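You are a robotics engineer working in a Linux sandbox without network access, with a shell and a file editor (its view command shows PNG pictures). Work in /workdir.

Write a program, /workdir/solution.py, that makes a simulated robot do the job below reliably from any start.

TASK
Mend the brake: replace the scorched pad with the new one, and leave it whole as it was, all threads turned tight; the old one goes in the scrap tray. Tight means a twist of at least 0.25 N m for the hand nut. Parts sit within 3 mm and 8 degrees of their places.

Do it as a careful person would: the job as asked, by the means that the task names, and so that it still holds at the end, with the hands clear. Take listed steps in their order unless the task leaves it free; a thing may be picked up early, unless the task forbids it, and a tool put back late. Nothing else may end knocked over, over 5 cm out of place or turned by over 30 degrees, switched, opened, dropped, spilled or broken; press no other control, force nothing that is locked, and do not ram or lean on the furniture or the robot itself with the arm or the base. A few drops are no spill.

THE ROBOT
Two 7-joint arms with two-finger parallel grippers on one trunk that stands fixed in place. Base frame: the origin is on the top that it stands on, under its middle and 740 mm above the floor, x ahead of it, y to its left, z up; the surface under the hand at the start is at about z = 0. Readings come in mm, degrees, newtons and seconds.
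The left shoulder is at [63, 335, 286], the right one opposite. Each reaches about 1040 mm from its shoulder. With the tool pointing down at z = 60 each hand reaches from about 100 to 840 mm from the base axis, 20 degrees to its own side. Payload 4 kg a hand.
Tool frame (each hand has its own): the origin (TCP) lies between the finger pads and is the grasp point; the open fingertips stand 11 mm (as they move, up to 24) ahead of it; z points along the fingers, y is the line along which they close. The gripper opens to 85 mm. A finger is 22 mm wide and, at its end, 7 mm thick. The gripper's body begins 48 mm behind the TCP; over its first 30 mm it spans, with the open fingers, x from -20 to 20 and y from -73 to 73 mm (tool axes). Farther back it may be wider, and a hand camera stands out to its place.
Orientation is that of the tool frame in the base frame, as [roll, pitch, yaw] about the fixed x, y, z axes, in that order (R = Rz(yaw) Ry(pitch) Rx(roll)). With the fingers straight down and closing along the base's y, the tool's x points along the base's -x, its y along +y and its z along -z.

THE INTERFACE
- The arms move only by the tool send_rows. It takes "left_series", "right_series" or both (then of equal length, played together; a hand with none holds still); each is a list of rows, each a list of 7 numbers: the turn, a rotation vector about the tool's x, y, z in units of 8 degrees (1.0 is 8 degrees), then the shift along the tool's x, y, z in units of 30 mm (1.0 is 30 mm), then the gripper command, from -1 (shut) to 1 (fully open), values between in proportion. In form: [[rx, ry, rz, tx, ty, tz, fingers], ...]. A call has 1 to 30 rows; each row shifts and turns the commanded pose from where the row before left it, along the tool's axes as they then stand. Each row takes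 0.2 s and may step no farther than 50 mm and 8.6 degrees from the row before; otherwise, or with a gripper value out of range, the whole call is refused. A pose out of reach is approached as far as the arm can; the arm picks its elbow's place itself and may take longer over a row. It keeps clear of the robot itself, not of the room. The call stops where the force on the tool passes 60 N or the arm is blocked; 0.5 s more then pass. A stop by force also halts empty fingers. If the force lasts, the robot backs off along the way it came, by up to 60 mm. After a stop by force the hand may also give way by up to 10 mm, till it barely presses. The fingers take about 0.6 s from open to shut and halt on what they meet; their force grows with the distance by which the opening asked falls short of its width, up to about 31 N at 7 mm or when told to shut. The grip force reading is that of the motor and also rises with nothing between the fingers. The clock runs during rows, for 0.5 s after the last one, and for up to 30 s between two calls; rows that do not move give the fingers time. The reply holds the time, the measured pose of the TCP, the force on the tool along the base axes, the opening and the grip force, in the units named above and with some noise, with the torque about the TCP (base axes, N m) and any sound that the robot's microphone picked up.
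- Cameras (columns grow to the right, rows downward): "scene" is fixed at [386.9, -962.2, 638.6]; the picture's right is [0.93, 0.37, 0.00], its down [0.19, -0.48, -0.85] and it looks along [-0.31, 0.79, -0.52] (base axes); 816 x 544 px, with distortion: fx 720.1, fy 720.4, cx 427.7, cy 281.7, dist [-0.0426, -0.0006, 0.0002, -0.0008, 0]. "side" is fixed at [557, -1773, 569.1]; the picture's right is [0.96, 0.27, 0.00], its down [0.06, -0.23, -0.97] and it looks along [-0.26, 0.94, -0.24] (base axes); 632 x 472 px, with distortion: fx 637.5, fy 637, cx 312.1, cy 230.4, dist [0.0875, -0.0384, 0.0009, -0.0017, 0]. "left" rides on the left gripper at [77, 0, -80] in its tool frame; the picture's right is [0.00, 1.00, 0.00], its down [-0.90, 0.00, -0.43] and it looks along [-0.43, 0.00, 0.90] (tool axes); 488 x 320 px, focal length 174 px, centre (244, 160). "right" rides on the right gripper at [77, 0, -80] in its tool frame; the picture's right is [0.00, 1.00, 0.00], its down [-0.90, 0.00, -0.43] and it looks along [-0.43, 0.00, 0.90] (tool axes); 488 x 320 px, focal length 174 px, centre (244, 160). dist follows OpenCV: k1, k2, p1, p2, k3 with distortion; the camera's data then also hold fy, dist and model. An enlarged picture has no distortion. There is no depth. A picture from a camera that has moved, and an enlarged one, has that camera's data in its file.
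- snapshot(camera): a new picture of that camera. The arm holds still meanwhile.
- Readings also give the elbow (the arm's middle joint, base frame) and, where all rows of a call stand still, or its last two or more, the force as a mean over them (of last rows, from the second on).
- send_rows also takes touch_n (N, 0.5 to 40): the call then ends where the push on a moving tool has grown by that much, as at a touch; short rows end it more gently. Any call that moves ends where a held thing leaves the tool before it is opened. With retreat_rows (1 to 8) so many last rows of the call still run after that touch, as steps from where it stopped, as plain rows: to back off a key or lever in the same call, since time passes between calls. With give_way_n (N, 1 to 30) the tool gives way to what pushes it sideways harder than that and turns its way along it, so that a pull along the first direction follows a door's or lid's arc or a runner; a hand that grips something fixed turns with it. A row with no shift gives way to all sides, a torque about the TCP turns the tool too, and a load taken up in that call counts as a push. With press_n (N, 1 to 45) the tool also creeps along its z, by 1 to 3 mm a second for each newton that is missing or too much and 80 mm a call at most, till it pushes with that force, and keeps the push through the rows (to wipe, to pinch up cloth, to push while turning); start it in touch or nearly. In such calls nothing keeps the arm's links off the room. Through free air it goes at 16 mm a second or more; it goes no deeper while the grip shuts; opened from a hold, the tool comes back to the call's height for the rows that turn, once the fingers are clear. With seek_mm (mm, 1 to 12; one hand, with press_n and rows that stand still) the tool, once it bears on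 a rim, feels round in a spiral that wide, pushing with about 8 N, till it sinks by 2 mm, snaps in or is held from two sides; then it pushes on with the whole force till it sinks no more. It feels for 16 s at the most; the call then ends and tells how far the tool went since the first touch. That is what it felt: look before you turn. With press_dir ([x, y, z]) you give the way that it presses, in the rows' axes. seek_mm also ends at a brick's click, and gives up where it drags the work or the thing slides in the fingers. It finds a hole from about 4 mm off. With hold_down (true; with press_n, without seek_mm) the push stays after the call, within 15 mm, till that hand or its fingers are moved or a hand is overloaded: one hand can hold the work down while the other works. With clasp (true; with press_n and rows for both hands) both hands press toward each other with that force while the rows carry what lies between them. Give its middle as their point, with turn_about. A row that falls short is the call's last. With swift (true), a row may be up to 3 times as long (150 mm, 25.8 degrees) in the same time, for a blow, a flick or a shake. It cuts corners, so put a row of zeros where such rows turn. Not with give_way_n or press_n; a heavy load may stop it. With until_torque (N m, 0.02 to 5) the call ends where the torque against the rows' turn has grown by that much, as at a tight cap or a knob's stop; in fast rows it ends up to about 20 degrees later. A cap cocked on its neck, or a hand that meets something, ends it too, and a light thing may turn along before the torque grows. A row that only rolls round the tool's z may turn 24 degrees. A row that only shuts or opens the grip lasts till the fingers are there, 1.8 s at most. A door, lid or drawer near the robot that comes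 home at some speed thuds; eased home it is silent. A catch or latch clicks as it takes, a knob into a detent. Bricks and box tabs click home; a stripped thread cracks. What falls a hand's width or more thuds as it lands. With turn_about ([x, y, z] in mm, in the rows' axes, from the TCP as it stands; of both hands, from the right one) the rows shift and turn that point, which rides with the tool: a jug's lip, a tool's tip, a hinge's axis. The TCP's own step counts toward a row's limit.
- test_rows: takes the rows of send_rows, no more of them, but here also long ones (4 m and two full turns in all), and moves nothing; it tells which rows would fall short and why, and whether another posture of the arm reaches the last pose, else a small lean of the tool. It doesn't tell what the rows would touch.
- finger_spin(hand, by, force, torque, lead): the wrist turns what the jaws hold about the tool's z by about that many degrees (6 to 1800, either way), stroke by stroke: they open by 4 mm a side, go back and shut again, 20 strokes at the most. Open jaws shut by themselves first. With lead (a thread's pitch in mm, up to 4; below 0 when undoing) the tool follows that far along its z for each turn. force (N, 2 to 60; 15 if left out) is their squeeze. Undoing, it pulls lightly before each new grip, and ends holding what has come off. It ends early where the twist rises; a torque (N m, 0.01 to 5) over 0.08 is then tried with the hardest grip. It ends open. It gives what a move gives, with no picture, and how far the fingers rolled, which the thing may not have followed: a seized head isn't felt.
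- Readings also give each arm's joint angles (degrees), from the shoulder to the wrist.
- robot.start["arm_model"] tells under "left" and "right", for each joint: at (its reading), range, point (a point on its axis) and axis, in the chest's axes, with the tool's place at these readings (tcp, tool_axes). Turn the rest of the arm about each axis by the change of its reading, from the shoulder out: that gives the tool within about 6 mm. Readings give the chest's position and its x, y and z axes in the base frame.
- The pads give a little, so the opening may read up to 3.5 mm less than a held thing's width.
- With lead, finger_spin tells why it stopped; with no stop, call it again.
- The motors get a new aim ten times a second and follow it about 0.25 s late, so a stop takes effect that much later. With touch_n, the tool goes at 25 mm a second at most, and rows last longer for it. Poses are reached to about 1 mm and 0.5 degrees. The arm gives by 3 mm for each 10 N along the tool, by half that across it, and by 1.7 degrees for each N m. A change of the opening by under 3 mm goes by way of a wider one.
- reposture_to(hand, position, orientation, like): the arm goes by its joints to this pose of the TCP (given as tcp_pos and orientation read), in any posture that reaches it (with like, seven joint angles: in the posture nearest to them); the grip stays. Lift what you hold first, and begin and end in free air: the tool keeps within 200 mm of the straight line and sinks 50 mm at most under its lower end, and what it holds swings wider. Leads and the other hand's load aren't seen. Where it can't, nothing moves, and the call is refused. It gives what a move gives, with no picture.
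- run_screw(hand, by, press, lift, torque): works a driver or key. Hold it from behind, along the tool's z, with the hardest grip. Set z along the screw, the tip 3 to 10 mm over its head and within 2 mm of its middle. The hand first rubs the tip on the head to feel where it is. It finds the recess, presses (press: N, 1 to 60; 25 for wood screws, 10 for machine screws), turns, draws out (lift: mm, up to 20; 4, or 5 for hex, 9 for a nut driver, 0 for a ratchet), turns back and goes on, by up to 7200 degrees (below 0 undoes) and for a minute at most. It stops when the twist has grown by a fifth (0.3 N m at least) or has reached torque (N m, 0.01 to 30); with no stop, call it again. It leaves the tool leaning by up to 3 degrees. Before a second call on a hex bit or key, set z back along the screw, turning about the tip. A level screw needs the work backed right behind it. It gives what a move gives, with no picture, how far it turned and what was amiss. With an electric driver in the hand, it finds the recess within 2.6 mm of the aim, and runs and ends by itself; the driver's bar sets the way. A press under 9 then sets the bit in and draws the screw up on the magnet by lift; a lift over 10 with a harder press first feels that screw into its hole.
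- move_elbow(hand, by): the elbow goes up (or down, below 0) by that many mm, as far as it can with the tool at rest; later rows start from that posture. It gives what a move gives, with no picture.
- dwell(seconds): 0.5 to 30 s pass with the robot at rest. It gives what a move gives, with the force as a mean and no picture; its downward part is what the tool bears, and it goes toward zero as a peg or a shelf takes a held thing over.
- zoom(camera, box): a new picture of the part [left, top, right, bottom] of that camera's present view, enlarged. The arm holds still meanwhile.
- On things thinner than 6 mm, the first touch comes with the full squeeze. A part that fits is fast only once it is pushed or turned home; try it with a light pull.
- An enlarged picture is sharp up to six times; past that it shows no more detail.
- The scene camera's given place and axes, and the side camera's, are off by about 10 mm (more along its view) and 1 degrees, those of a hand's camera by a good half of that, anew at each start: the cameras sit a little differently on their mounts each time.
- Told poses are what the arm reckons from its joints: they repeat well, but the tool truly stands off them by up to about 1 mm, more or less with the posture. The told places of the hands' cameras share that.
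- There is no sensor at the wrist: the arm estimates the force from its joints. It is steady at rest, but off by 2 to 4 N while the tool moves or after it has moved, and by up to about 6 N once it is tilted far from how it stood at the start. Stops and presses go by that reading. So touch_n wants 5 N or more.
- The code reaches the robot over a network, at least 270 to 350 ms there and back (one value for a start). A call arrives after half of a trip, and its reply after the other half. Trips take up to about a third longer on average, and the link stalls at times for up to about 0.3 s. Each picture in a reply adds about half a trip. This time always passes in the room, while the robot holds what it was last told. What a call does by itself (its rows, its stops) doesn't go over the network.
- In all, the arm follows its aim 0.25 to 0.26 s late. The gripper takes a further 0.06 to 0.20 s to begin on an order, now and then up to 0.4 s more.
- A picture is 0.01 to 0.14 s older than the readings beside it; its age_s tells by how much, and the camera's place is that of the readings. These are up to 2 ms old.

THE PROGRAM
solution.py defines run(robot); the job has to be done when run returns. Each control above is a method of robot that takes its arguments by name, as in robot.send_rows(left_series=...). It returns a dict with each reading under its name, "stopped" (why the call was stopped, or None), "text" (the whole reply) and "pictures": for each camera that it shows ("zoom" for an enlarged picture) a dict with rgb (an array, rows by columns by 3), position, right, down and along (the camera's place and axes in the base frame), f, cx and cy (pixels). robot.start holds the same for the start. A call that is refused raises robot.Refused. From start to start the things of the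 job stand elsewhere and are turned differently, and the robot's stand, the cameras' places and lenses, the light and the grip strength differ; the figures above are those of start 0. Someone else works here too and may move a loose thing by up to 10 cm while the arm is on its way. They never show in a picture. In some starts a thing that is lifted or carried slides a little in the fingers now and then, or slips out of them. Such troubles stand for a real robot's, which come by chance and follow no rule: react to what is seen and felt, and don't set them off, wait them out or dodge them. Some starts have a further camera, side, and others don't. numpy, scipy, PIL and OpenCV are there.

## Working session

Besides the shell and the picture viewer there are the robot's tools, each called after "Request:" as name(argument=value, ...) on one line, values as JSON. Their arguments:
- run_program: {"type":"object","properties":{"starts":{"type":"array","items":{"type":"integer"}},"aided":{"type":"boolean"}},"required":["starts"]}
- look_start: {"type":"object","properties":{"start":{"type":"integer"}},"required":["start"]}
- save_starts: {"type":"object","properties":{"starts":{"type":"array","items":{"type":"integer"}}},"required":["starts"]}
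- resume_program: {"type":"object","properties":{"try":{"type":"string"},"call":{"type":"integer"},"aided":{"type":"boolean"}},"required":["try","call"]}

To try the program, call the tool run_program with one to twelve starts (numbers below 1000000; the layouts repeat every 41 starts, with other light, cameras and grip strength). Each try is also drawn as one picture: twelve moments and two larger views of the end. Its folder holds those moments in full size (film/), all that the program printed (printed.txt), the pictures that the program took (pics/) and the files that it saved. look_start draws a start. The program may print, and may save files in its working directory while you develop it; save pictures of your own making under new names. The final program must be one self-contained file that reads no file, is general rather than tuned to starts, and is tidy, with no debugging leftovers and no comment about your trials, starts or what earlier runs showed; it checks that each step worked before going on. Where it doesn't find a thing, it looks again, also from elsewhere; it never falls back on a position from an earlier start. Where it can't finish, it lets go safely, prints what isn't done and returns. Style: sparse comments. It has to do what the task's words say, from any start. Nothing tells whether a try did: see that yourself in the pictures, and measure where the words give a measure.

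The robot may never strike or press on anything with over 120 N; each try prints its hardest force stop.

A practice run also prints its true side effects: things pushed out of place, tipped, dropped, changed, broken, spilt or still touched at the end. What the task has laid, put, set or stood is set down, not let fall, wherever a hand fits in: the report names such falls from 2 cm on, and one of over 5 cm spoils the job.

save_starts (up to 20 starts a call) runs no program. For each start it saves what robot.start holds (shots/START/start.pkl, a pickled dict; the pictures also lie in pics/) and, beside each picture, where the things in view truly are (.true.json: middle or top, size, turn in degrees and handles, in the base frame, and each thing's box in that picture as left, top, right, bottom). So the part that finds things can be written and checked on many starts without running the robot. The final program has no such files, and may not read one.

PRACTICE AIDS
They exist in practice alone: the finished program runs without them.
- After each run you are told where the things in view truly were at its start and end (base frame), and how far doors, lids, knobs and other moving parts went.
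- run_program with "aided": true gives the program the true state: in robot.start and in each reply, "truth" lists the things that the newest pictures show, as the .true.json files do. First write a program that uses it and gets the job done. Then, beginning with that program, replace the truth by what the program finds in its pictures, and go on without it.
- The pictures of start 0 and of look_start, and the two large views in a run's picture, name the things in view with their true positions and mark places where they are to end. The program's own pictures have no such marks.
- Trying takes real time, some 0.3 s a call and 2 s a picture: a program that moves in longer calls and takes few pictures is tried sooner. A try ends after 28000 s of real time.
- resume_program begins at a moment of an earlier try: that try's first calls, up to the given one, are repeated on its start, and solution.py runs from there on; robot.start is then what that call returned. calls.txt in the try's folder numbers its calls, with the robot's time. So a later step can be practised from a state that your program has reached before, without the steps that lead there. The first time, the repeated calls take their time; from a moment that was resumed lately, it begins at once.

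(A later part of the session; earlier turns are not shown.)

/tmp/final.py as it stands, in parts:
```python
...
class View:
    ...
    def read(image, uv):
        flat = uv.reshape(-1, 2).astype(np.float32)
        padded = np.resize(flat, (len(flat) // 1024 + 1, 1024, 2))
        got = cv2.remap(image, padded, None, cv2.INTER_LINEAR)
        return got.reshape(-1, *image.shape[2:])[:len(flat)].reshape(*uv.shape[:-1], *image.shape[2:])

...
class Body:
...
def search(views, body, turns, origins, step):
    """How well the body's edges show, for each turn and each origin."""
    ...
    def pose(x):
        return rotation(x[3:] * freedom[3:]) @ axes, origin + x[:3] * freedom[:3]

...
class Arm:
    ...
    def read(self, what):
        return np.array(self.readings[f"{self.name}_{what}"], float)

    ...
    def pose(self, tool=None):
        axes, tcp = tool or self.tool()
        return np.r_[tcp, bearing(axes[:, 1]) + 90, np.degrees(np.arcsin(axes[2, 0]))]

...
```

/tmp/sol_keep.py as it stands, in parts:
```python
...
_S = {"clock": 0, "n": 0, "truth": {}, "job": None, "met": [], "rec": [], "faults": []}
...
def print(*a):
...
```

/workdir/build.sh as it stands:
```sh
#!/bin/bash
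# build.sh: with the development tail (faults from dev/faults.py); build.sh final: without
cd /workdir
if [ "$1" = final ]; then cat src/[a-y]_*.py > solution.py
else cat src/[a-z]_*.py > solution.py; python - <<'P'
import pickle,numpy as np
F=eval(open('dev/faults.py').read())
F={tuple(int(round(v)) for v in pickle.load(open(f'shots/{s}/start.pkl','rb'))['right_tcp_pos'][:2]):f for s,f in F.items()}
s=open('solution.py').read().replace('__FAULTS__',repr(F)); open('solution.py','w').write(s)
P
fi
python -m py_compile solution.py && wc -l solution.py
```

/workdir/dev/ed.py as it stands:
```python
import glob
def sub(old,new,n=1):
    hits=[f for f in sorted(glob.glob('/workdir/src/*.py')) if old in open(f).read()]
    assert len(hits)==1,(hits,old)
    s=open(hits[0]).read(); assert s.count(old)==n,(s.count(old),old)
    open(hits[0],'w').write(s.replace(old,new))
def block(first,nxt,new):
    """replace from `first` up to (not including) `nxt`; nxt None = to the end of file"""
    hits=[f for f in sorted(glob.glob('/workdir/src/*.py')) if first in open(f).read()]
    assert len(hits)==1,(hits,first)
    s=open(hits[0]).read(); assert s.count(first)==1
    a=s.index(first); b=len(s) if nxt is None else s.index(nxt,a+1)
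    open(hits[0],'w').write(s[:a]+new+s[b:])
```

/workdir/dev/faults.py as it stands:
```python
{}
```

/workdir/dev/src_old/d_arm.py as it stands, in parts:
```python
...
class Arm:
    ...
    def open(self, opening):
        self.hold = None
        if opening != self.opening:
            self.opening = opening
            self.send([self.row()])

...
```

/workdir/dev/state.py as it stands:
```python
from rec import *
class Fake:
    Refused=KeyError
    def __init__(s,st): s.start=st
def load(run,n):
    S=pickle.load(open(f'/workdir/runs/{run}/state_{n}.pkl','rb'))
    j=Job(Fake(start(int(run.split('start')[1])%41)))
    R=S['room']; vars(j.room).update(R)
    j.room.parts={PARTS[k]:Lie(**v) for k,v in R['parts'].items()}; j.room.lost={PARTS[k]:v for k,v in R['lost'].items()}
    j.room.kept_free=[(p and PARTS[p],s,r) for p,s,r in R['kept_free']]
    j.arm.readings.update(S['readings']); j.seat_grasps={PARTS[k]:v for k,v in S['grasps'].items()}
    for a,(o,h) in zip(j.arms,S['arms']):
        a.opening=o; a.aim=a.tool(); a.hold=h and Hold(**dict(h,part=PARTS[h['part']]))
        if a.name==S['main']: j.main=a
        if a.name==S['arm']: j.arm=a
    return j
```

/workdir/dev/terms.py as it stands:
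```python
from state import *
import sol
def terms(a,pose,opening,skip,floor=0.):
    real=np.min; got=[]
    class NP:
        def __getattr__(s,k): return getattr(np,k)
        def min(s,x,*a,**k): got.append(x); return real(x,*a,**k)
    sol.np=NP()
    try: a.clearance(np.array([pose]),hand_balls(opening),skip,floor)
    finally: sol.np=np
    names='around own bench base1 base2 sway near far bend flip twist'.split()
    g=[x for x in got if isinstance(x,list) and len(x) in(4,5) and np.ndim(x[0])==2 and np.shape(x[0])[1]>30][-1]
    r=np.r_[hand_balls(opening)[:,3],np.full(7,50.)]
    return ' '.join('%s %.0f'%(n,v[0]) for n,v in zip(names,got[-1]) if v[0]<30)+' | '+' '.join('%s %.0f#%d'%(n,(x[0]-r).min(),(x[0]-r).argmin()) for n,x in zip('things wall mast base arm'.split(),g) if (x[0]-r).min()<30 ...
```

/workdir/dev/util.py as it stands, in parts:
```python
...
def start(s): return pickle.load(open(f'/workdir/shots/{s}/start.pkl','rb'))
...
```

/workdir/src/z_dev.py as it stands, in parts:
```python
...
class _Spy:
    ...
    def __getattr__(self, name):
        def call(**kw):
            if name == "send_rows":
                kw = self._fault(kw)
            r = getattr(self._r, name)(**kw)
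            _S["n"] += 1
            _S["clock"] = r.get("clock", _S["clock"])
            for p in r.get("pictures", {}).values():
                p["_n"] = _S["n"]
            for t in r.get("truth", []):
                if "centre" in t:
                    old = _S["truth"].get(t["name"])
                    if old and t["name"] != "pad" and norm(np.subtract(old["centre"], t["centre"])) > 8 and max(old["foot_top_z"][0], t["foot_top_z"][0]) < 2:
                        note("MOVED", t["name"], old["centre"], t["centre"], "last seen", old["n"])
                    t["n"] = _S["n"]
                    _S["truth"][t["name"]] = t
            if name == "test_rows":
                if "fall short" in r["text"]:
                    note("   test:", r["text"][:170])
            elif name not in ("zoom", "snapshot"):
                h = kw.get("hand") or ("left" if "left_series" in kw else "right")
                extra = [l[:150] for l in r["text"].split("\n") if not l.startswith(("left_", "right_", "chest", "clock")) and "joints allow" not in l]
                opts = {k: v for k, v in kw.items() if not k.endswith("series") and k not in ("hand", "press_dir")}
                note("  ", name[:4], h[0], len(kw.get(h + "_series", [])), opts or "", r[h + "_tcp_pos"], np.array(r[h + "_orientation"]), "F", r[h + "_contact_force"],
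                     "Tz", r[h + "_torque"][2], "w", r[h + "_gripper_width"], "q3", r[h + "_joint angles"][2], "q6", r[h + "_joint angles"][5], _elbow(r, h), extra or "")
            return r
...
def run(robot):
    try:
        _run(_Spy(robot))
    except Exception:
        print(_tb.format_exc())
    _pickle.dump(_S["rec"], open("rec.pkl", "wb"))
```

```bash
cd /workdir && awk '{n=substr($1,2)+0} n>=186 && n<=216' runs/032_start214/log.txt | sed -e 's/  */ /g; s/ Tz [-0-9.]*//' | cut -c1-230; grep " room " runs/032_start214/log.txt; cd dev; python - <<'E'
from terms import *
j=load('032_start214',208); a=j.arm
print(a.name,a.read('joint angles'),a.read('elbow'),a.pose())
print(terms(a,a.pose(),50,[]))
E
```

```text
[186 401] send l 8 [210.6, -283.3, 145.0] [-179.4 0.2 -0.3] F [0.8, 1.1, -2.0] w 0.00 q3 8.50 q6 74.50 ['heard: thud', 'stopped in row 8 (left hand): the held thing left the tool; the commanded pose is now the measured one']
[186 401] DROP brake spring [ 210.7 -283.1 128.1]
[187 402] send l 1 [210.6, -283.2, 145.1] [-179.5 0.2 -0.3] F [0.6, 0.2, -1.4] w 50.60 q3 8.50 q6 74.40 
[187 402] PRINT Setback: the brake spring slipped out of the fingers.
[189 406] send l 10 [210.3, -82.5, 300.0] [179.9 0.1 -0.3] F [-0.4, -0.1, -0.2] w 50.60 q3 8.00 q6 76.20 
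[190 406] vote 1 [array([ 0., -126.]), array([ 402., -444.])]
[192 410] send l 11 [39.4, -45.6, 189.8] [-180. 0. -60.1] F [-0.2, -0.3, -1.7] w 50.60 q3 -7.40 q6 53.30 
[195 413] send l 9 [-39.9, -126.5, 190.0] [-179.9 0.1 -119.9] F [0.0, 0.7, 0.9] w 50.60 q3 -20.60 q6 60.70 EL 217 250 48 
[196 413] tumbled brake spring 3844 -> 4 [ 12.7 -130.2 17.2] tilt 87/158 [ 12.5 -130.1 17.3] tilt 86/157 met 0.46 0.95 0.53 0.98 0.47 0.95 0.54 0.98 true ([12.0, -130.0, 17.0], 90, -113.0)
[198 421] send l 19 [22.2, -133.8, 69.1] [180. 36.2 -22.1] F [-1.7, 1.2, -1.1] w 50.60 q3 -5.00 q6 68.50 
[199 421] shifted brake spring [ 12.7 -130.2 17.7] 12.00 -> [ 9.3 -129.4 17.7] tilt 87/158 met 0.59 1.00 true ([12.0, -130.0, 17.0], 90, -113.0)
[200 423] send l 1 [18.4, -133.8, 69.5] [180. 36. -22.1] F [0.9, -0.6, -0.3] w 50.60 q3 -5.10 q6 68.20 
[201 426] send l 10 {'touch_n': 8.0} [18.4, -133.0, 31.0] [-180. 36.1 -22.1] F [-0.8, -0.3, 0.0] w 50.60 q3 -5.40 q6 64.30 
[201 426] felt 31.14 -0.14 None None
[202 428] send l 1 [18.5, -133.1, 31.4] [180. 36. -22.1] F [-1.4, 0.6, -0.9] w 34.90 q3 -5.40 q6 64.30 
[202 428] HOLD left brake spring [ 0.1 -0. 16.9] 56.85 34.90
[203 430] send l 8 {'touch_n': 22} [18.1, -132.9, 69.2] [179.9 36. -22.1] F [-0.1, 1.3, -1.2] w 34.90 q3 -5.50 q6 67.80 
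[205 436] send l 26 [59.7, -182.2, 109.0] [-179.1 -43.7 -147.2] F [6.4, 6.0, -1.5] w 34.90 q3 -64.20 q6 23.30 EL 64 -6 229 ['the left upper arm leant on something, up to 34 N', 'stops so far: 1', 'stopped in row 23 (left hand): th
[206 438] send l 2 [54.7, -179.4, 110.3] [ 179.8 -40.2 -138.8] F [-0.3, 1.3, -1.2] w 34.90 q3 -58.20 q6 15.60 EL 88 28 200 ['the left upper arm leant on something, up to 26 N', 'stops so far: 1']
[207 439] send l 2 [52.6, -177.2, 110.5] [ 179.7 -35.9 -132.4] F [0.1, 1.0, -3.4] w 34.90 q3 -51.20 q6 11.70 ['stops so far: 1']
[208 440] send l 2 [50.2, -175.3, 110.7] [ 179.6 -31.7 -125.9] F [-1.3, 0.6, 0.4] w 34.90 q3 -43.50 q6 10.60 ['stops so far: 1']
[208 440] PRINT Setback: the left arm was stopped: stopped in row 23 (left hand): the arm was blocked (upper arm on something outside); the commanded pose is now the measured one.
[209 445] move l 0 {'by': 300} [49.9, -175.1, 110.5] [ 179.5 -31.7 -126. ] F [-0.7, 1.2, -0.8] w 34.90 q3 -22.00 q6 15.20 ['left hand out of reach, approached as far as the arm can: row 1', 'stops so far: 1']
[211 448] send l 11 [63.7, -189.8, 57.8] [-179.9 -57.4 -164.9] F [-0.1, 2.3, -1.3] w 34.90 q3 -32.60 q6 50.70 EL 44 80 238 ['stops so far: 1']
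[212 451] send l 14 {'touch_n': 7} [64.0, -190.2, 22.2] [-180. -57.3 -164.8] F [1.8, 0.6, 0.6] w 34.90 q3 -32.40 q6 48.80 EL 23 81 226 ['stops so far: 1', "stopped in row 12 (left hand): the force on the tool changed by as much as
[212 451] felt 5.21 16.99 brake spring [ 50.2 -193.9 13.1]
[213 452] send l 1 [64.0, -190.2, 22.1] [-180. -57.3 -164.8] F [1.5, -0.5, -0.2] w 49.60 q3 -32.40 q6 48.80 EL 23 81 226 ['stops so far: 1']
[214 454] send l 3 [64.0, -189.9, 56.9] [-179.9 -57.2 -164.9] F [0.1, 2.4, -1.7] w 49.60 q3 -33.40 q6 50.30 EL 43 78 237 ['stops so far: 1']
[215 454] shifted brake spring [ 50.2 -193.9 10. ] 20 -> [ 49.4 -190.4 10. ] tilt 0/0 met 0.69 1.00 true ([48.0, -190.0, 10.0], 0, 172.0)
[216 457] move l 0 {'by': 300} [63.8, -189.8, 56.9] [-180. -57.3 -164.9] F [-1.7, -0.1, -1.6] w 49.60 q3 -1.60 q6 67.50 ['left hand out of reach, approached as far as the arm can: row 1', 'stops so far: 1']
[24 34] room [ 209.3 -282.8  -45.6] leaflet [397.7 -31.6 -28.5] reach [589.5 482.2 587.2 238.6]
left [ 46.9  40.5 -43.5 115.8  16.8  10.6  32.7] [250.  138.  608.8] [  50.2 -175.3  110.7  233.9   31.7]
flip 23 | 
```

```bash
cd /workdir && grep -l "leant" runs/0[123]*/log.txt | while read f; do echo $f $(grep -o "the [a-z ]* leant on[^']*" $f | sort | uniq -c | head -3); done; python - <<'E'
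import glob,re,numpy as np
for f in sorted(glob.glob('/workdir/runs/03[12]*/log.txt')+glob.glob('/workdir/runs/026*/log.txt')):
    g=[(int(l.split()[0][1:]),*map(int,m.groups())) for l in open(f) for m in [re.search(r'EL (-?\d+) (-?\d+) (-?\d+)',l)] if m]
    q=[abs(float(m.group(1))) for l in open(f) for m in [re.search(r'q3 (-?[\d.]+)',l)] if m]
    if g:
        g=np.array(g); print(f[14:27],[(int(g[:,k].min()),int(g[g[:,k].argmin(),0])) for k in (1,2,3)],max(q))
E
```

```text
runs/016_start4/log.txt 1 the left upper arm leant on something, up to 12 N 1 the left upper arm leant on something, up to 21 N 1 the left upper arm leant on something, up to 68 N
runs/019_start21/log.txt 2 the left forearm leant on something, up to 40 N 1 the left forearm leant on something, up to 50 N 1 the left forearm leant on something, up to 7 N
runs/025_start135/log.txt 1 the right forearm leant on something, up to 8 N
runs/032_start214/log.txt 1 the left upper arm leant on something, up to 26 N 1 the left upper arm leant on something, up to 34 N
026_start12/l [(353, 48), (535, 214), (25, 314)] 65.8
026_start2/lo [(354, 257), (631, 178), (35, 178)] 83.3
026_start20/l [(158, 197), (213, 259), (21, 259)] 70.6
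026_start21/l [(20, 230), (25, 230), (26, 264)] 81.7
026_start26/l [(233, 47), (277, 271), (20, 47)] 70.8
026_start27/l [(243, 103), (275, 102), (25, 272)] 65.9
026_start35/l [(278, 270), (307, 102), (32, 33)] 70.2
026_start37/l [(254, 44), (336, 76), (49, 46)] 59.3
026_start39/l [(134, 135), (184, 54), (14, 135)] 69.4
026_start4/lo [(57, 164), (257, 164), (47, 298)] 68.6
026_start40/l [(25, 158), (23, 204), (16, 266)] 73.6
026_start7/lo [(249, 47), (304, 174), (40, 175)] 142.2
031_start200/ [(241, 243), (36, 140), (42, 53)] 59.6
031_start201/ [(250, 232), (331, 230), (44, 49)] 66.0
031_start202/ [(329, 144), (297, 148), (26, 144)] 63.5
031_start203/ [(140, 116), (179, 247), (21, 247)] 69.9
031_start204/ [(11, 136), (42, 206), (26, 78)] 78.6
031_start205/ [(60, 144), (34, 27), (15, 198)] 66.1
031_start206/ [(206, 55), (316, 186), (43, 61)] 67.9
031_start207/ [(356, 221), (652, 198), (25, 217)] 84.8
031_start208/ [(194, 115), (245, 200), (21, 224)] 70.2
031_start209/ [(53, 131), (222, 130), (29, 93)] 63.9
031_start210/ [(40, 266), (209, 267), (38, 44)] 63.9
031_start211/ [(48, 131), (202, 130), (19, 215)] 70.5
032_start212/ [(254, 216), (291, 167), (43, 224)] 60.9
032_start213/ [(356, 239), (460, 142), (24, 235)] 89.8
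032_start214/ [(23, 212), (-6, 205), (30, 220)] 64.2
032_start215/ [(280, 46), (551, 33), (26, 46)] 65.6
032_start216/ [(302, 47), (336, 166), (23, 242)] 66.8
032_start217/ [(353, 219), (593, 56), (23, 215)] 64.4
032_start218/ [(196, 239), (33, 144), (41, 49)] 65.9
032_start219/ [(254, 220), (235, 192), (43, 47)] 65.6
032_start220/ [(30, 136), (54, 217), (24, 46)] 75.4
032_start221/ [(373, 46), (595, 64), (27, 228)] 66.8
032_start222/ [(230, 45), (174, 85), (28, 45)] 61.7
032_start223/ [(304, 275), (380, 249), (41, 71)] 61.4
```

```bash
cd /workdir/dev && python - <<'E'
from ed import *
sub('''            r = getattr(self._r, name)(**kw)
''','''            before = _S["job"] and dict(_S["job"].arm.readings)
            aims = _S["job"] and {a.name: a.aim for a in _S["job"].arms}
            r = getattr(self._r, name)(**kw)
            if before and name in ("send_rows", "move_elbow"):
                h = kw.get("hand") or ("left" if "left_series" in kw else "right")
                _S.setdefault("moves", []).append(dict(n=_S["n"] + 1, name=name, hand=h, kw=kw, aim=aims[h], q0=before[h + "_joint angles"], q1=r[h + "_joint angles"],
                                                       e1=r[h + "_elbow"], p1=r[h + "_tcp_pos"], stopped=r["stopped"], short="out of reach" in r["text"], dt=r["clock"] - before["clock"]))
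''')
sub('''    _pickle.dump(_S["rec"], open("rec.pkl", "wb"))''','''    _pickle.dump(_S["rec"], open("rec.pkl", "wb"))
    _pickle.dump((robot.start["arm_model"], robot.start["chest position"], _S.get("moves")), open("moves.pkl", "wb"))''')
E
cd ..; ./build.sh
```

```text
2101 solution.py
```

Request:
run_program(starts=[224,225,226,227,228,229,230,231,232,233,234,240], aided=true)

```text
start 224: the program ran to its end; ended at 620 s after 267 calls; force stops 0; side effects: none; picture: runs/033_start224/film.png
truly, at the start (base frame, mm): new pad middle [46.0, -190.0, 10.0], turned 178.0 degrees; pad middle [188.0, -28.0, 32.0], turned -90.0 degrees; pad middle [150.0, -6.0, 32.0], turned -90.0 degrees; pad middle [112.0, -28.0, 32.0], turned -90.0 degrees; pressure plate middle [150.0, -50.0, 52.0], turned -90.0 degrees; brake spring middle [150.0, -50.0, 73.0], turned -90.0 degrees; thrust collar middle [150.0, -50.0, 88.0], turned -90.0 degrees; hand nut middle [150.0, -50.0, 102.0], turned -90.0 degrees; scrap tray top [205.0, -235.0, 4.0], turned 10.0 degrees; leaflet middle [466.0, -34.0, 133.0], turned -100.0 degrees
truly, at the end (base frame, mm): new pad middle [112.0, -72.0, 32.0], turned -156.0 degrees; pad middle [150.0, -94.0, 32.0], turned -90.0 degrees; pad middle [188.0, -28.0, 32.0], turned -90.0 degrees; pad middle [150.0, -6.0, 32.0], turned -90.0 degrees; pad middle [112.0, -28.0, 32.0], turned -90.0 degrees; pressure plate middle [150.0, -50.0, 52.0], turned -107.0 degrees; brake spring middle [151.0, -50.0, 73.0], turned -94.0 degrees; thrust collar middle [150.0, -50.0, 88.0], turned -90.0 degrees; hand nut middle [150.0, -50.0, 102.0], turned -45.0 degrees; scorched pad middle [203.0, -233.0, 14.0], turned -176.0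 degrees; scrap tray top [205.0, -235.0, 4.0], turned 10.0 degrees; scrap tray middle [205.0, -235.0, 15.0], turned 10.0 degrees; leaflet middle [466.0, -34.0, 133.0], turned -100.0 degrees
[267] The brake is mended.

start 225: the program ran to its end; ended at 618 s after 273 calls; force stops 0; side effects: none; picture: runs/033_start225/film.png
truly, at the start (base frame, mm): new pad middle [173.0, -124.0, 10.0], turned -169.0 degrees; pad middle [50.0, -106.0, 32.0], turned 90.0 degrees; pad middle [50.0, -194.0, 32.0], turned 90.0 degrees; pad middle [88.0, -172.0, 32.0], turned 90.0 degrees; pressure plate middle [50.0, -150.0, 52.0], turned 90.0 degrees; brake spring middle [50.0, -150.0, 73.0], turned 90.0 degrees; thrust collar middle [50.0, -150.0, 88.0], turned 90.0 degrees; hand nut middle [50.0, -150.0, 102.0], turned 90.0 degrees; scorched pad middle [88.0, -128.0, 32.0], turned 90.0 degrees; scrap tray top [156.0, 20.0, 4.0], turned -133.0 degrees
truly, at the end (base frame, mm): new pad middle [88.0, -128.0, 32.0], turned 119.0 degrees; pad middle [50.0, -106.0, 32.0], turned 90.0 degrees; pad middle [50.0, -194.0, 32.0], turned 90.0 degrees; pad middle [88.0, -172.0, 32.0], turned 90.0 degrees; pressure plate middle [50.0, -150.0, 52.0], turned 99.0 degrees; brake spring middle [50.0, -151.0, 73.0], turned 54.0 degrees; thrust collar middle [49.0, -150.0, 88.0], turned 105.0 degrees; hand nut middle [50.0, -150.0, 102.0], turned 131.0 degrees; scorched pad middle [160.0, 21.0, 14.0], turned 176.0 degrees; scrap tray top [156.0, 20.0, 4.0], turned -133.0 degrees; scrap tray middle [156.0, 20.0, 15.0], turned -133.0 degrees; leaflet middle [-207.0, -150.0, 133.0], turned 87.0 degrees
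[128] Setback: the pressure plate does not come to rest there.
[133] Setback: the pressure plate does not come to rest there.
[196] Setback: the left arm was stopped: stopped in row 28 (left hand): the arm was blocked (arm near the robot's body); the commanded pose is now the measured one.
[273] The brake is mended.

start 226: the program ran to its end; ended at 568 s after 245 calls; force stops 0; side effects: none; picture: runs/033_start226/film.png
truly, at the start (base frame, mm): new pad middle [174.0, -279.0, 10.0], turned 152.0 degrees; pad middle [102.0, -173.0, 32.0], turned -45.0 degrees; pad middle [113.0, -130.0, 32.0], turned -45.0 degrees; pad middle [40.0, -110.0, 32.0], turned -45.0 degrees; pad middle [28.0, -153.0, 32.0], turned -45.0 degrees; pressure plate middle [71.0, -141.0, 52.0], turned -45.0 degrees; brake spring middle [71.0, -141.0, 73.0], turned -45.0 degrees; thrust collar middle [71.0, -141.0, 88.0], turned -45.0 degrees; hand nut middle [71.0, -141.0, 102.0], turned -45.0 degrees; scorched pad middle [59.0, -184.0, 32.0], turned -45.0 degrees; scrap tray top [325.0, -311.0, 4.0], turned -45.0 degrees; leaflet middle [242.0, 40.0, 133.0], turned -44.0 degrees; scrap tray middle [325.0, -311.0, 15.0], turned -45.0 degrees
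truly, at the end (base frame, mm): new pad middle [59.0, -184.0, 32.0], turned 133.0 degrees; pad middle [102.0, -173.0, 32.0], turned -45.0 degrees; pad middle [113.0, -130.0, 32.0], turned -45.0 degrees; pad middle [40.0, -110.0, 32.0], turned -45.0 degrees; pad middle [28.0, -153.0, 32.0], turned -45.0 degrees; pressure plate middle [71.0, -141.0, 52.0], turned -42.0 degrees; brake spring middle [70.0, -142.0, 73.0], turned -46.0 degrees; thrust collar middle [70.0, -142.0, 88.0], turned -44.0 degrees; hand nut middle [71.0, -141.0, 102.0], turned 2.0 degrees; scorched pad middle [329.0, -309.0, 14.0], turned -60.0 degrees; scrap tray top [325.0, -311.0, 4.0], turned -45.0 degrees; scrap tray middle [325.0, -311.0, 15.0], turned -45.0 degrees; leaflet middle [242.0, 40.0, 133.0], turned -44.0 degrees
[245] The brake is mended.

start 227: the program ran to its end; ended at 623 s after 268 calls; force stops 0; side effects: none; picture: runs/033_start227/film.png
truly, at the start (base frame, mm): new pad middle [247.0, -542.0, 10.0], turned -160.0 degrees; pad middle [243.0, -314.0, 32.0], turned -45.0 degrees; pressure plate middle [212.0, -283.0, 52.0], turned -45.0 degrees; brake spring middle [212.0, -283.0, 73.0], turned -45.0 degrees; thrust collar middle [212.0, -283.0, 88.0], turned -45.0 degrees; hand nut middle [212.0, -283.0, 102.0], turned -45.0 degrees; scorched pad middle [201.0, -325.0, 32.0], turned -45.0 degrees; scrap tray top [375.0, -381.0, 4.0], turned 8.0 degrees; leaflet middle [456.0, -79.0, 133.0], turned -60.0 degrees; scrap tray middle [375.0, -381.0, 15.0], turned 8.0 degrees
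truly, at the end (base frame, mm): new pad middle [200.0, -325.0, 32.0], turned 3.0 degrees; pad middle [244.0, -314.0, 32.0], turned -43.0 degrees; pad middle [255.0, -272.0, 32.0], turned -45.0 degrees; pressure plate middle [212.0, -283.0, 52.0], turned 40.0 degrees; brake spring middle [212.0, -284.0, 73.0], turned 104.0 degrees; thrust collar middle [212.0, -283.0, 88.0], turned -27.0 degrees; hand nut middle [212.0, -283.0, 102.0], turned 8.0 degrees; scorched pad middle [374.0, -378.0, 14.0], turned -34.0 degrees; scrap tray top [375.0, -381.0, 4.0], turned 8.0 degrees; scrap tray middle [375.0, -381.0, 15.0], turned 8.0 degrees; leaflet middle [456.0, -79.0, 133.0], turned -60.0 degrees
[268] The brake is mended.

start 228: the program ran to its end; ended at 576 s after 250 calls; force stops 0; side effects: none; picture: runs/033_start228/film.png
truly, at the start (base frame, mm): new pad middle [291.0, -422.0, 10.0], turned 164.0 degrees; pad middle [243.0, -314.0, 32.0], turned -45.0 degrees; pad middle [170.0, -294.0, 32.0], turned -45.0 degrees; pressure plate middle [212.0, -283.0, 52.0], turned -45.0 degrees; brake spring middle [212.0, -283.0, 73.0], turned -45.0 degrees; thrust collar middle [212.0, -283.0, 88.0], turned -45.0 degrees; hand nut middle [212.0, -283.0, 102.0], turned -45.0 degrees; scorched pad middle [201.0, -325.0, 32.0], turned -45.0 degrees; scrap tray top [467.0, -453.0, 4.0], turned -45.0 degrees; scrap tray middle [467.0, -453.0, 15.0], turned -45.0 degrees; leaflet middle [448.0, -113.0, 133.0], turned -52.0 degrees
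truly, at the end (base frame, mm): new pad middle [201.0, -326.0, 32.0], turned 138.0 degrees; pad middle [243.0, -314.0, 32.0], turned -45.0 degrees; pad middle [170.0, -294.0, 32.0], turned -45.0 degrees; pressure plate middle [212.0, -283.0, 52.0], turned 57.0 degrees; brake spring middle [212.0, -282.0, 73.0], turned -46.0 degrees; thrust collar middle [212.0, -283.0, 88.0], turned -47.0 degrees; hand nut middle [212.0, -283.0, 102.0], turned 6.0 degrees; scorched pad middle [462.0, -452.0, 14.0], turned 10.0 degrees; scrap tray top [467.0, -453.0, 4.0], turned -45.0 degrees; leaflet middle [448.0, -113.0, 133.0], turned -52.0 degrees; scrap tray middle [467.0, -453.0, 15.0], turned -45.0 degrees
[250] The brake is mended.

start 229: the program ran to its end; ended at 522 s after 247 calls; force stops 0; side effects: none; picture: runs/033_start229/film.png
truly, at the start (base frame, mm): new pad middle [244.0, -306.0, 10.0], turned -99.0 degrees; pad middle [172.0, -243.0, 32.0], turned -45.0 degrees; pad middle [184.0, -201.0, 32.0], turned -45.0 degrees; pad middle [110.0, -181.0, 32.0], turned -45.0 degrees; pad middle [99.0, -224.0, 32.0], turned -45.0 degrees; pressure plate middle [141.0, -212.0, 52.0], turned -45.0 degrees; brake spring middle [141.0, -212.0, 73.0], turned -45.0 degrees; thrust collar middle [141.0, -212.0, 88.0], turned -45.0 degrees; hand nut middle [141.0, -212.0, 102.0], turned -45.0 degrees; scorched pad middle [130.0, -255.0, 32.0], turned -45.0 degrees; scrap tray top [240.0, -459.0, 4.0], turned 130.0 degrees; leaflet middle [388.0, -108.0, 133.0], turned -42.0 degrees; scrap tray middle [240.0, -459.0, 15.0], turned 130.0 degrees
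truly, at the end (base frame, mm): new pad middle [130.0, -255.0, 32.0], turned -89.0 degrees; pad middle [172.0, -243.0, 32.0], turned -45.0 degrees; pad middle [184.0, -201.0, 32.0], turned -45.0 degrees; pad middle [110.0, -181.0, 32.0], turned -45.0 degrees; pad middle [99.0, -223.0, 32.0], turned -45.0 degrees; pressure plate middle [141.0, -212.0, 52.0], turned -80.0 degrees; brake spring middle [142.0, -213.0, 73.0], turned -44.0 degrees; thrust collar middle [141.0, -212.0, 88.0], turned -37.0 degrees; hand nut middle [141.0, -212.0, 102.0], turned -10.0 degrees; scorched pad middle [240.0, -460.0, 14.0], turned -42.0 degrees; scrap tray top [240.0, -459.0, 4.0], turned 130.0 degrees; scrap tray middle [240.0, -459.0, 15.0], turned 130.0 degrees; leaflet middle [389.0, -108.0, 133.0], turned -43.0 degrees
[94] Setback: the thrust collar slipped out of the fingers.
[247] The brake is mended.

start 230: the program ran to its end; ended at 536 s after 251 calls; force stops 0; side effects: none; picture: runs/033_start230/film.png
truly, at the start (base frame, mm): new pad middle [329.0, -215.0, 10.0], turned -62.0 degrees; pad middle [243.0, -314.0, 32.0], turned -45.0 degrees; pad middle [255.0, -272.0, 32.0], turned -45.0 degrees; pressure plate middle [212.0, -283.0, 52.0], turned -45.0 degrees; brake spring middle [212.0, -283.0, 73.0], turned -45.0 degrees; thrust collar middle [212.0, -283.0, 88.0], turned -45.0 degrees; hand nut middle [212.0, -283.0, 102.0], turned -45.0 degrees; scorched pad middle [201.0, -325.0, 32.0], turned -45.0 degrees; scrap tray top [291.0, -560.0, 4.0], turned -64.0 degrees; leaflet middle [363.0, -23.0, 133.0], turned -38.0 degrees; scrap tray middle [291.0, -560.0, 15.0], turned -64.0 degrees
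truly, at the end (base frame, mm): new pad middle [201.0, -326.0, 32.0], turned -103.0 degrees; pad middle [243.0, -314.0, 32.0], turned -45.0 degrees; pad middle [255.0, -272.0, 32.0], turned -45.0 degrees; pad middle [223.0, -240.0, 32.0], turned -45.0 degrees; pad middle [181.0, -252.0, 32.0], turned -45.0 degrees; pad middle [170.0, -294.0, 32.0], turned -45.0 degrees; pressure plate middle [212.0, -283.0, 52.0], turned 89.0 degrees; brake spring middle [213.0, -283.0, 73.0], turned -50.0 degrees; thrust collar middle [212.0, -282.0, 88.0], turned -48.0 degrees; hand nut middle [212.0, -283.0, 102.0], turned 6.0 degrees; scorched pad middle [281.0, -537.0, 14.0], turned -21.0 degrees; scrap tray top [291.0, -560.0, 4.0], turned -64.0 degrees; scrap tray middle [291.0, -560.0, 15.0], turned -64.0 degrees; leaflet middle [363.0, -23.0, 133.0], turned -38.0 degrees
[149] Setback: the pressure plate is not where it should be.
[251] The brake is mended.

start 231: the program ran to its end; ended at 566 s after 256 calls; force stops 0; side effects: none; picture: runs/033_start231/film.png
truly, at the start (base frame, mm): new pad middle [185.0, 152.0, 10.0], turned -165.0 degrees; pad middle [50.0, -106.0, 32.0], turned 90.0 degrees; pad middle [88.0, -172.0, 32.0], turned 90.0 degrees; pressure plate middle [50.0, -150.0, 52.0], turned 90.0 degrees; brake spring middle [50.0, -150.0, 73.0], turned 90.0 degrees; thrust collar middle [50.0, -150.0, 88.0], turned 90.0 degrees; hand nut middle [50.0, -150.0, 102.0], turned 90.0 degrees; scorched pad middle [88.0, -128.0, 32.0], turned 90.0 degrees; scrap tray top [194.0, -12.0, 4.0], turned -149.0 degrees; scrap tray middle [194.0, -12.0, 15.0], turned -149.0 degrees
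truly, at the end (base frame, mm): new pad middle [88.0, -128.0, 32.0], turned 124.0 degrees; pad middle [50.0, -106.0, 32.0], turned 90.0 degrees; pad middle [88.0, -172.0, 32.0], turned 90.0 degrees; pressure plate middle [50.0, -150.0, 52.0], turned 135.0 degrees; brake spring middle [51.0, -150.0, 73.0], turned 84.0 degrees; thrust collar middle [50.0, -150.0, 88.0], turned 94.0 degrees; hand nut middle [50.0, -150.0, 102.0], turned 139.0 degrees; scorched pad middle [191.0, -12.0, 14.0], turned 161.0 degrees; scrap tray top [194.0, -12.0, 4.0], turned -149.0 degrees; scrap tray middle [194.0, -12.0, 15.0], turned -149.0 degrees
[256] The brake is mended.

start 232: the program ran to its end; ended at 533 s after 235 calls; force stops 0; side effects: none; picture: runs/033_start232/film.png
truly, at the start (base frame, mm): new pad middle [215.0, -124.0, 10.0], turned -84.0 degrees; pad middle [117.0, -134.0, 32.0], turned -45.0 degrees; pad middle [75.0, -146.0, 32.0], turned -45.0 degrees; pad middle [64.0, -188.0, 32.0], turned -45.0 degrees; pressure plate middle [106.0, -177.0, 52.0], turned -45.0 degrees; brake spring middle [106.0, -177.0, 73.0], turned -45.0 degrees; thrust collar middle [106.0, -177.0, 88.0], turned -45.0 degrees; hand nut middle [106.0, -177.0, 102.0], turned -45.0 degrees; scrap tray top [254.0, -420.0, 4.0], turned -26.0 degrees; leaflet middle [385.0, -16.0, 133.0], turned -62.0 degrees; scrap tray middle [254.0, -420.0, 15.0], turned -26.0 degrees
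truly, at the end (base frame, mm): new pad middle [95.0, -219.0, 32.0], turned 2.0 degrees; pad middle [137.0, -208.0, 32.0], turned -45.0 degrees; pad middle [118.0, -134.0, 32.0], turned -45.0 degrees; pad middle [75.0, -146.0, 32.0], turned -45.0 degrees; pad middle [64.0, -188.0, 32.0], turned -45.0 degrees; pressure plate middle [106.0, -177.0, 52.0], turned -45.0 degrees; brake spring middle [106.0, -177.0, 73.0], turned -45.0 degrees; thrust collar middle [106.0, -177.0, 88.0], turned -45.0 degrees; hand nut middle [106.0, -177.0, 102.0], turned 6.0 degrees; scorched pad middle [253.0, -415.0, 14.0], turned -58.0 degrees; scrap tray top [254.0, -420.0, 4.0], turned -26.0 degrees; scrap tray middle [254.0, -420.0, 15.0], turned -26.0 degrees; leaflet middle [385.0, -16.0, 133.0], turned -62.0 degrees
[235] The brake is mended.

start 233: the program ran to its end; ended at 527 s after 236 calls; force stops 0; side effects: none; picture: runs/033_start233/film.png
truly, at the start (base frame, mm): new pad middle [2.0, 123.0, 10.0], turned -84.0 degrees; pad middle [181.0, 252.0, 32.0], turned -135.0 degrees; pad middle [223.0, 240.0, 32.0], turned -135.0 degrees; pad middle [255.0, 272.0, 32.0], turned -135.0 degrees; pad middle [243.0, 314.0, 32.0], turned -135.0 degrees; pad middle [201.0, 325.0, 32.0], turned -135.0 degrees; pressure plate middle [212.0, 283.0, 52.0], turned -135.0 degrees; brake spring middle [212.0, 283.0, 73.0], turned -135.0 degrees; thrust collar middle [212.0, 283.0, 88.0], turned -135.0 degrees; hand nut middle [212.0, 283.0, 102.0], turned -135.0 degrees; scorched pad middle [170.0, 294.0, 32.0], turned -135.0 degrees; scrap tray top [112.0, 151.0, 4.0], turned 47.0 degrees; leaflet middle [488.0, 147.0, 133.0], turned -129.0 degrees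; scrap tray middle [112.0, 151.0, 15.0], turned 47.0 degrees
truly, at the end (base frame, mm): new pad middle [170.0, 294.0, 32.0], turned -124.0 degrees; pad middle [181.0, 251.0, 32.0], turned -132.0 degrees; pad middle [255.0, 272.0, 32.0], turned -135.0 degrees; pad middle [243.0, 314.0, 32.0], turned -135.0 degrees; pad middle [201.0, 325.0, 32.0], turned -135.0 degrees; pressure plate middle [212.0, 283.0, 52.0], turned -75.0 degrees; brake spring middle [212.0, 283.0, 73.0], turned -134.0 degrees; thrust collar middle [212.0, 283.0, 88.0], turned -135.0 degrees; hand nut middle [212.0, 283.0, 102.0], turned -86.0 degrees; scorched pad middle [114.0, 147.0, 14.0], turned -140.0 degrees; scrap tray top [112.0, 151.0, 4.0], turned 47.0 degrees; scrap tray middle [112.0, 151.0, 15.0], turned 47.0 degrees; leaflet middle [488.0, 147.0, 133.0], turned -129.0 degrees
[236] The brake is mended.

start 234: the program ran to its end; ended at 599 s after 265 calls; force stops 0; side effects: none; picture: runs/033_start234/film.png
truly, at the start (base frame, mm): new pad middle [238.0, -445.0, 10.0], turned 158.0 degrees; pad middle [243.0, -314.0, 32.0], turned -45.0 degrees; pad middle [255.0, -272.0, 32.0], turned -45.0 degrees; pressure plate middle [212.0, -283.0, 52.0], turned -45.0 degrees; brake spring middle [212.0, -283.0, 73.0], turned -45.0 degrees; thrust collar middle [212.0, -283.0, 88.0], turned -45.0 degrees; hand nut middle [212.0, -283.0, 102.0], turned -45.0 degrees; scorched pad middle [201.0, -325.0, 32.0], turned -45.0 degrees; scrap tray top [467.0, -453.0, 4.0], turned -45.0 degrees; leaflet middle [399.0, -85.0, 133.0], turned -25.0 degrees; scrap tray middle [467.0, -453.0, 15.0], turned -45.0 degrees
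truly, at the end (base frame, mm): new pad middle [200.0, -325.0, 32.0], turned 157.0 degrees; pad middle [244.0, -314.0, 32.0], turned -44.0 degrees; pad middle [255.0, -272.0, 32.0], turned -45.0 degrees; pressure plate middle [212.0, -283.0, 52.0], turned -1.0 degrees; brake spring middle [211.0, -283.0, 73.0], turned -60.0 degrees; thrust collar middle [212.0, -283.0, 88.0], turned -44.0 degrees; hand nut middle [212.0, -283.0, 102.0], turned 4.0 degrees; scorched pad middle [462.0, -447.0, 14.0], turned 12.0 degrees; scrap tray top [467.0, -453.0, 4.0], turned -45.0 degrees; leaflet middle [399.0, -85.0, 133.0], turned -25.0 degrees; scrap tray middle [467.0, -453.0, 15.0], turned -45.0 degrees
[136] Setback: the new pad is not where it should be.
[265] The brake is mended.

start 240: the program ran to its end; ended at 625 s after 257 calls; force stops 0; side effects: none; picture: runs/033_start240/film.png
truly, at the start (base frame, mm): new pad middle [61.0, 243.0, 10.0], turned -63.0 degrees; pad middle [181.0, 252.0, 32.0], turned -135.0 degrees; pad middle [223.0, 240.0, 32.0], turned -135.0 degrees; pressure plate middle [212.0, 283.0, 52.0], turned -135.0 degrees; brake spring middle [212.0, 283.0, 73.0], turned -135.0 degrees; thrust collar middle [212.0, 283.0, 88.0], turned -135.0 degrees; hand nut middle [212.0, 283.0, 102.0], turned -135.0 degrees; scorched pad middle [170.0, 294.0, 32.0], turned -135.0 degrees; scrap tray top [78.0, 122.0, 4.0], turned -147.0 degrees; leaflet middle [458.0, 211.0, 133.0], turned -122.0 degrees; scrap tray middle [78.0, 122.0, 15.0], turned -147.0 degrees
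truly, at the end (base frame, mm): new pad middle [170.0, 294.0, 32.0], turned -14.0 degrees; pad middle [181.0, 252.0, 32.0], turned -135.0 degrees; pressure plate middle [212.0, 283.0, 52.0], turned -75.0 degrees; brake spring middle [212.0, 283.0, 73.0], turned -138.0 degrees; thrust collar middle [212.0, 283.0, 88.0], turned -146.0 degrees; hand nut middle [212.0, 283.0, 102.0], turned -85.0 degrees; scorched pad middle [79.0, 124.0, 14.0], turned -154.0 degrees; scrap tray top [78.0, 122.0, 4.0], turned -147.0 degrees; scrap tray middle [78.0, 122.0, 15.0], turned -147.0 degrees; leaflet middle [458.0, 211.0, 133.0], turned -122.0 degrees
[257] The brake is mended.
```

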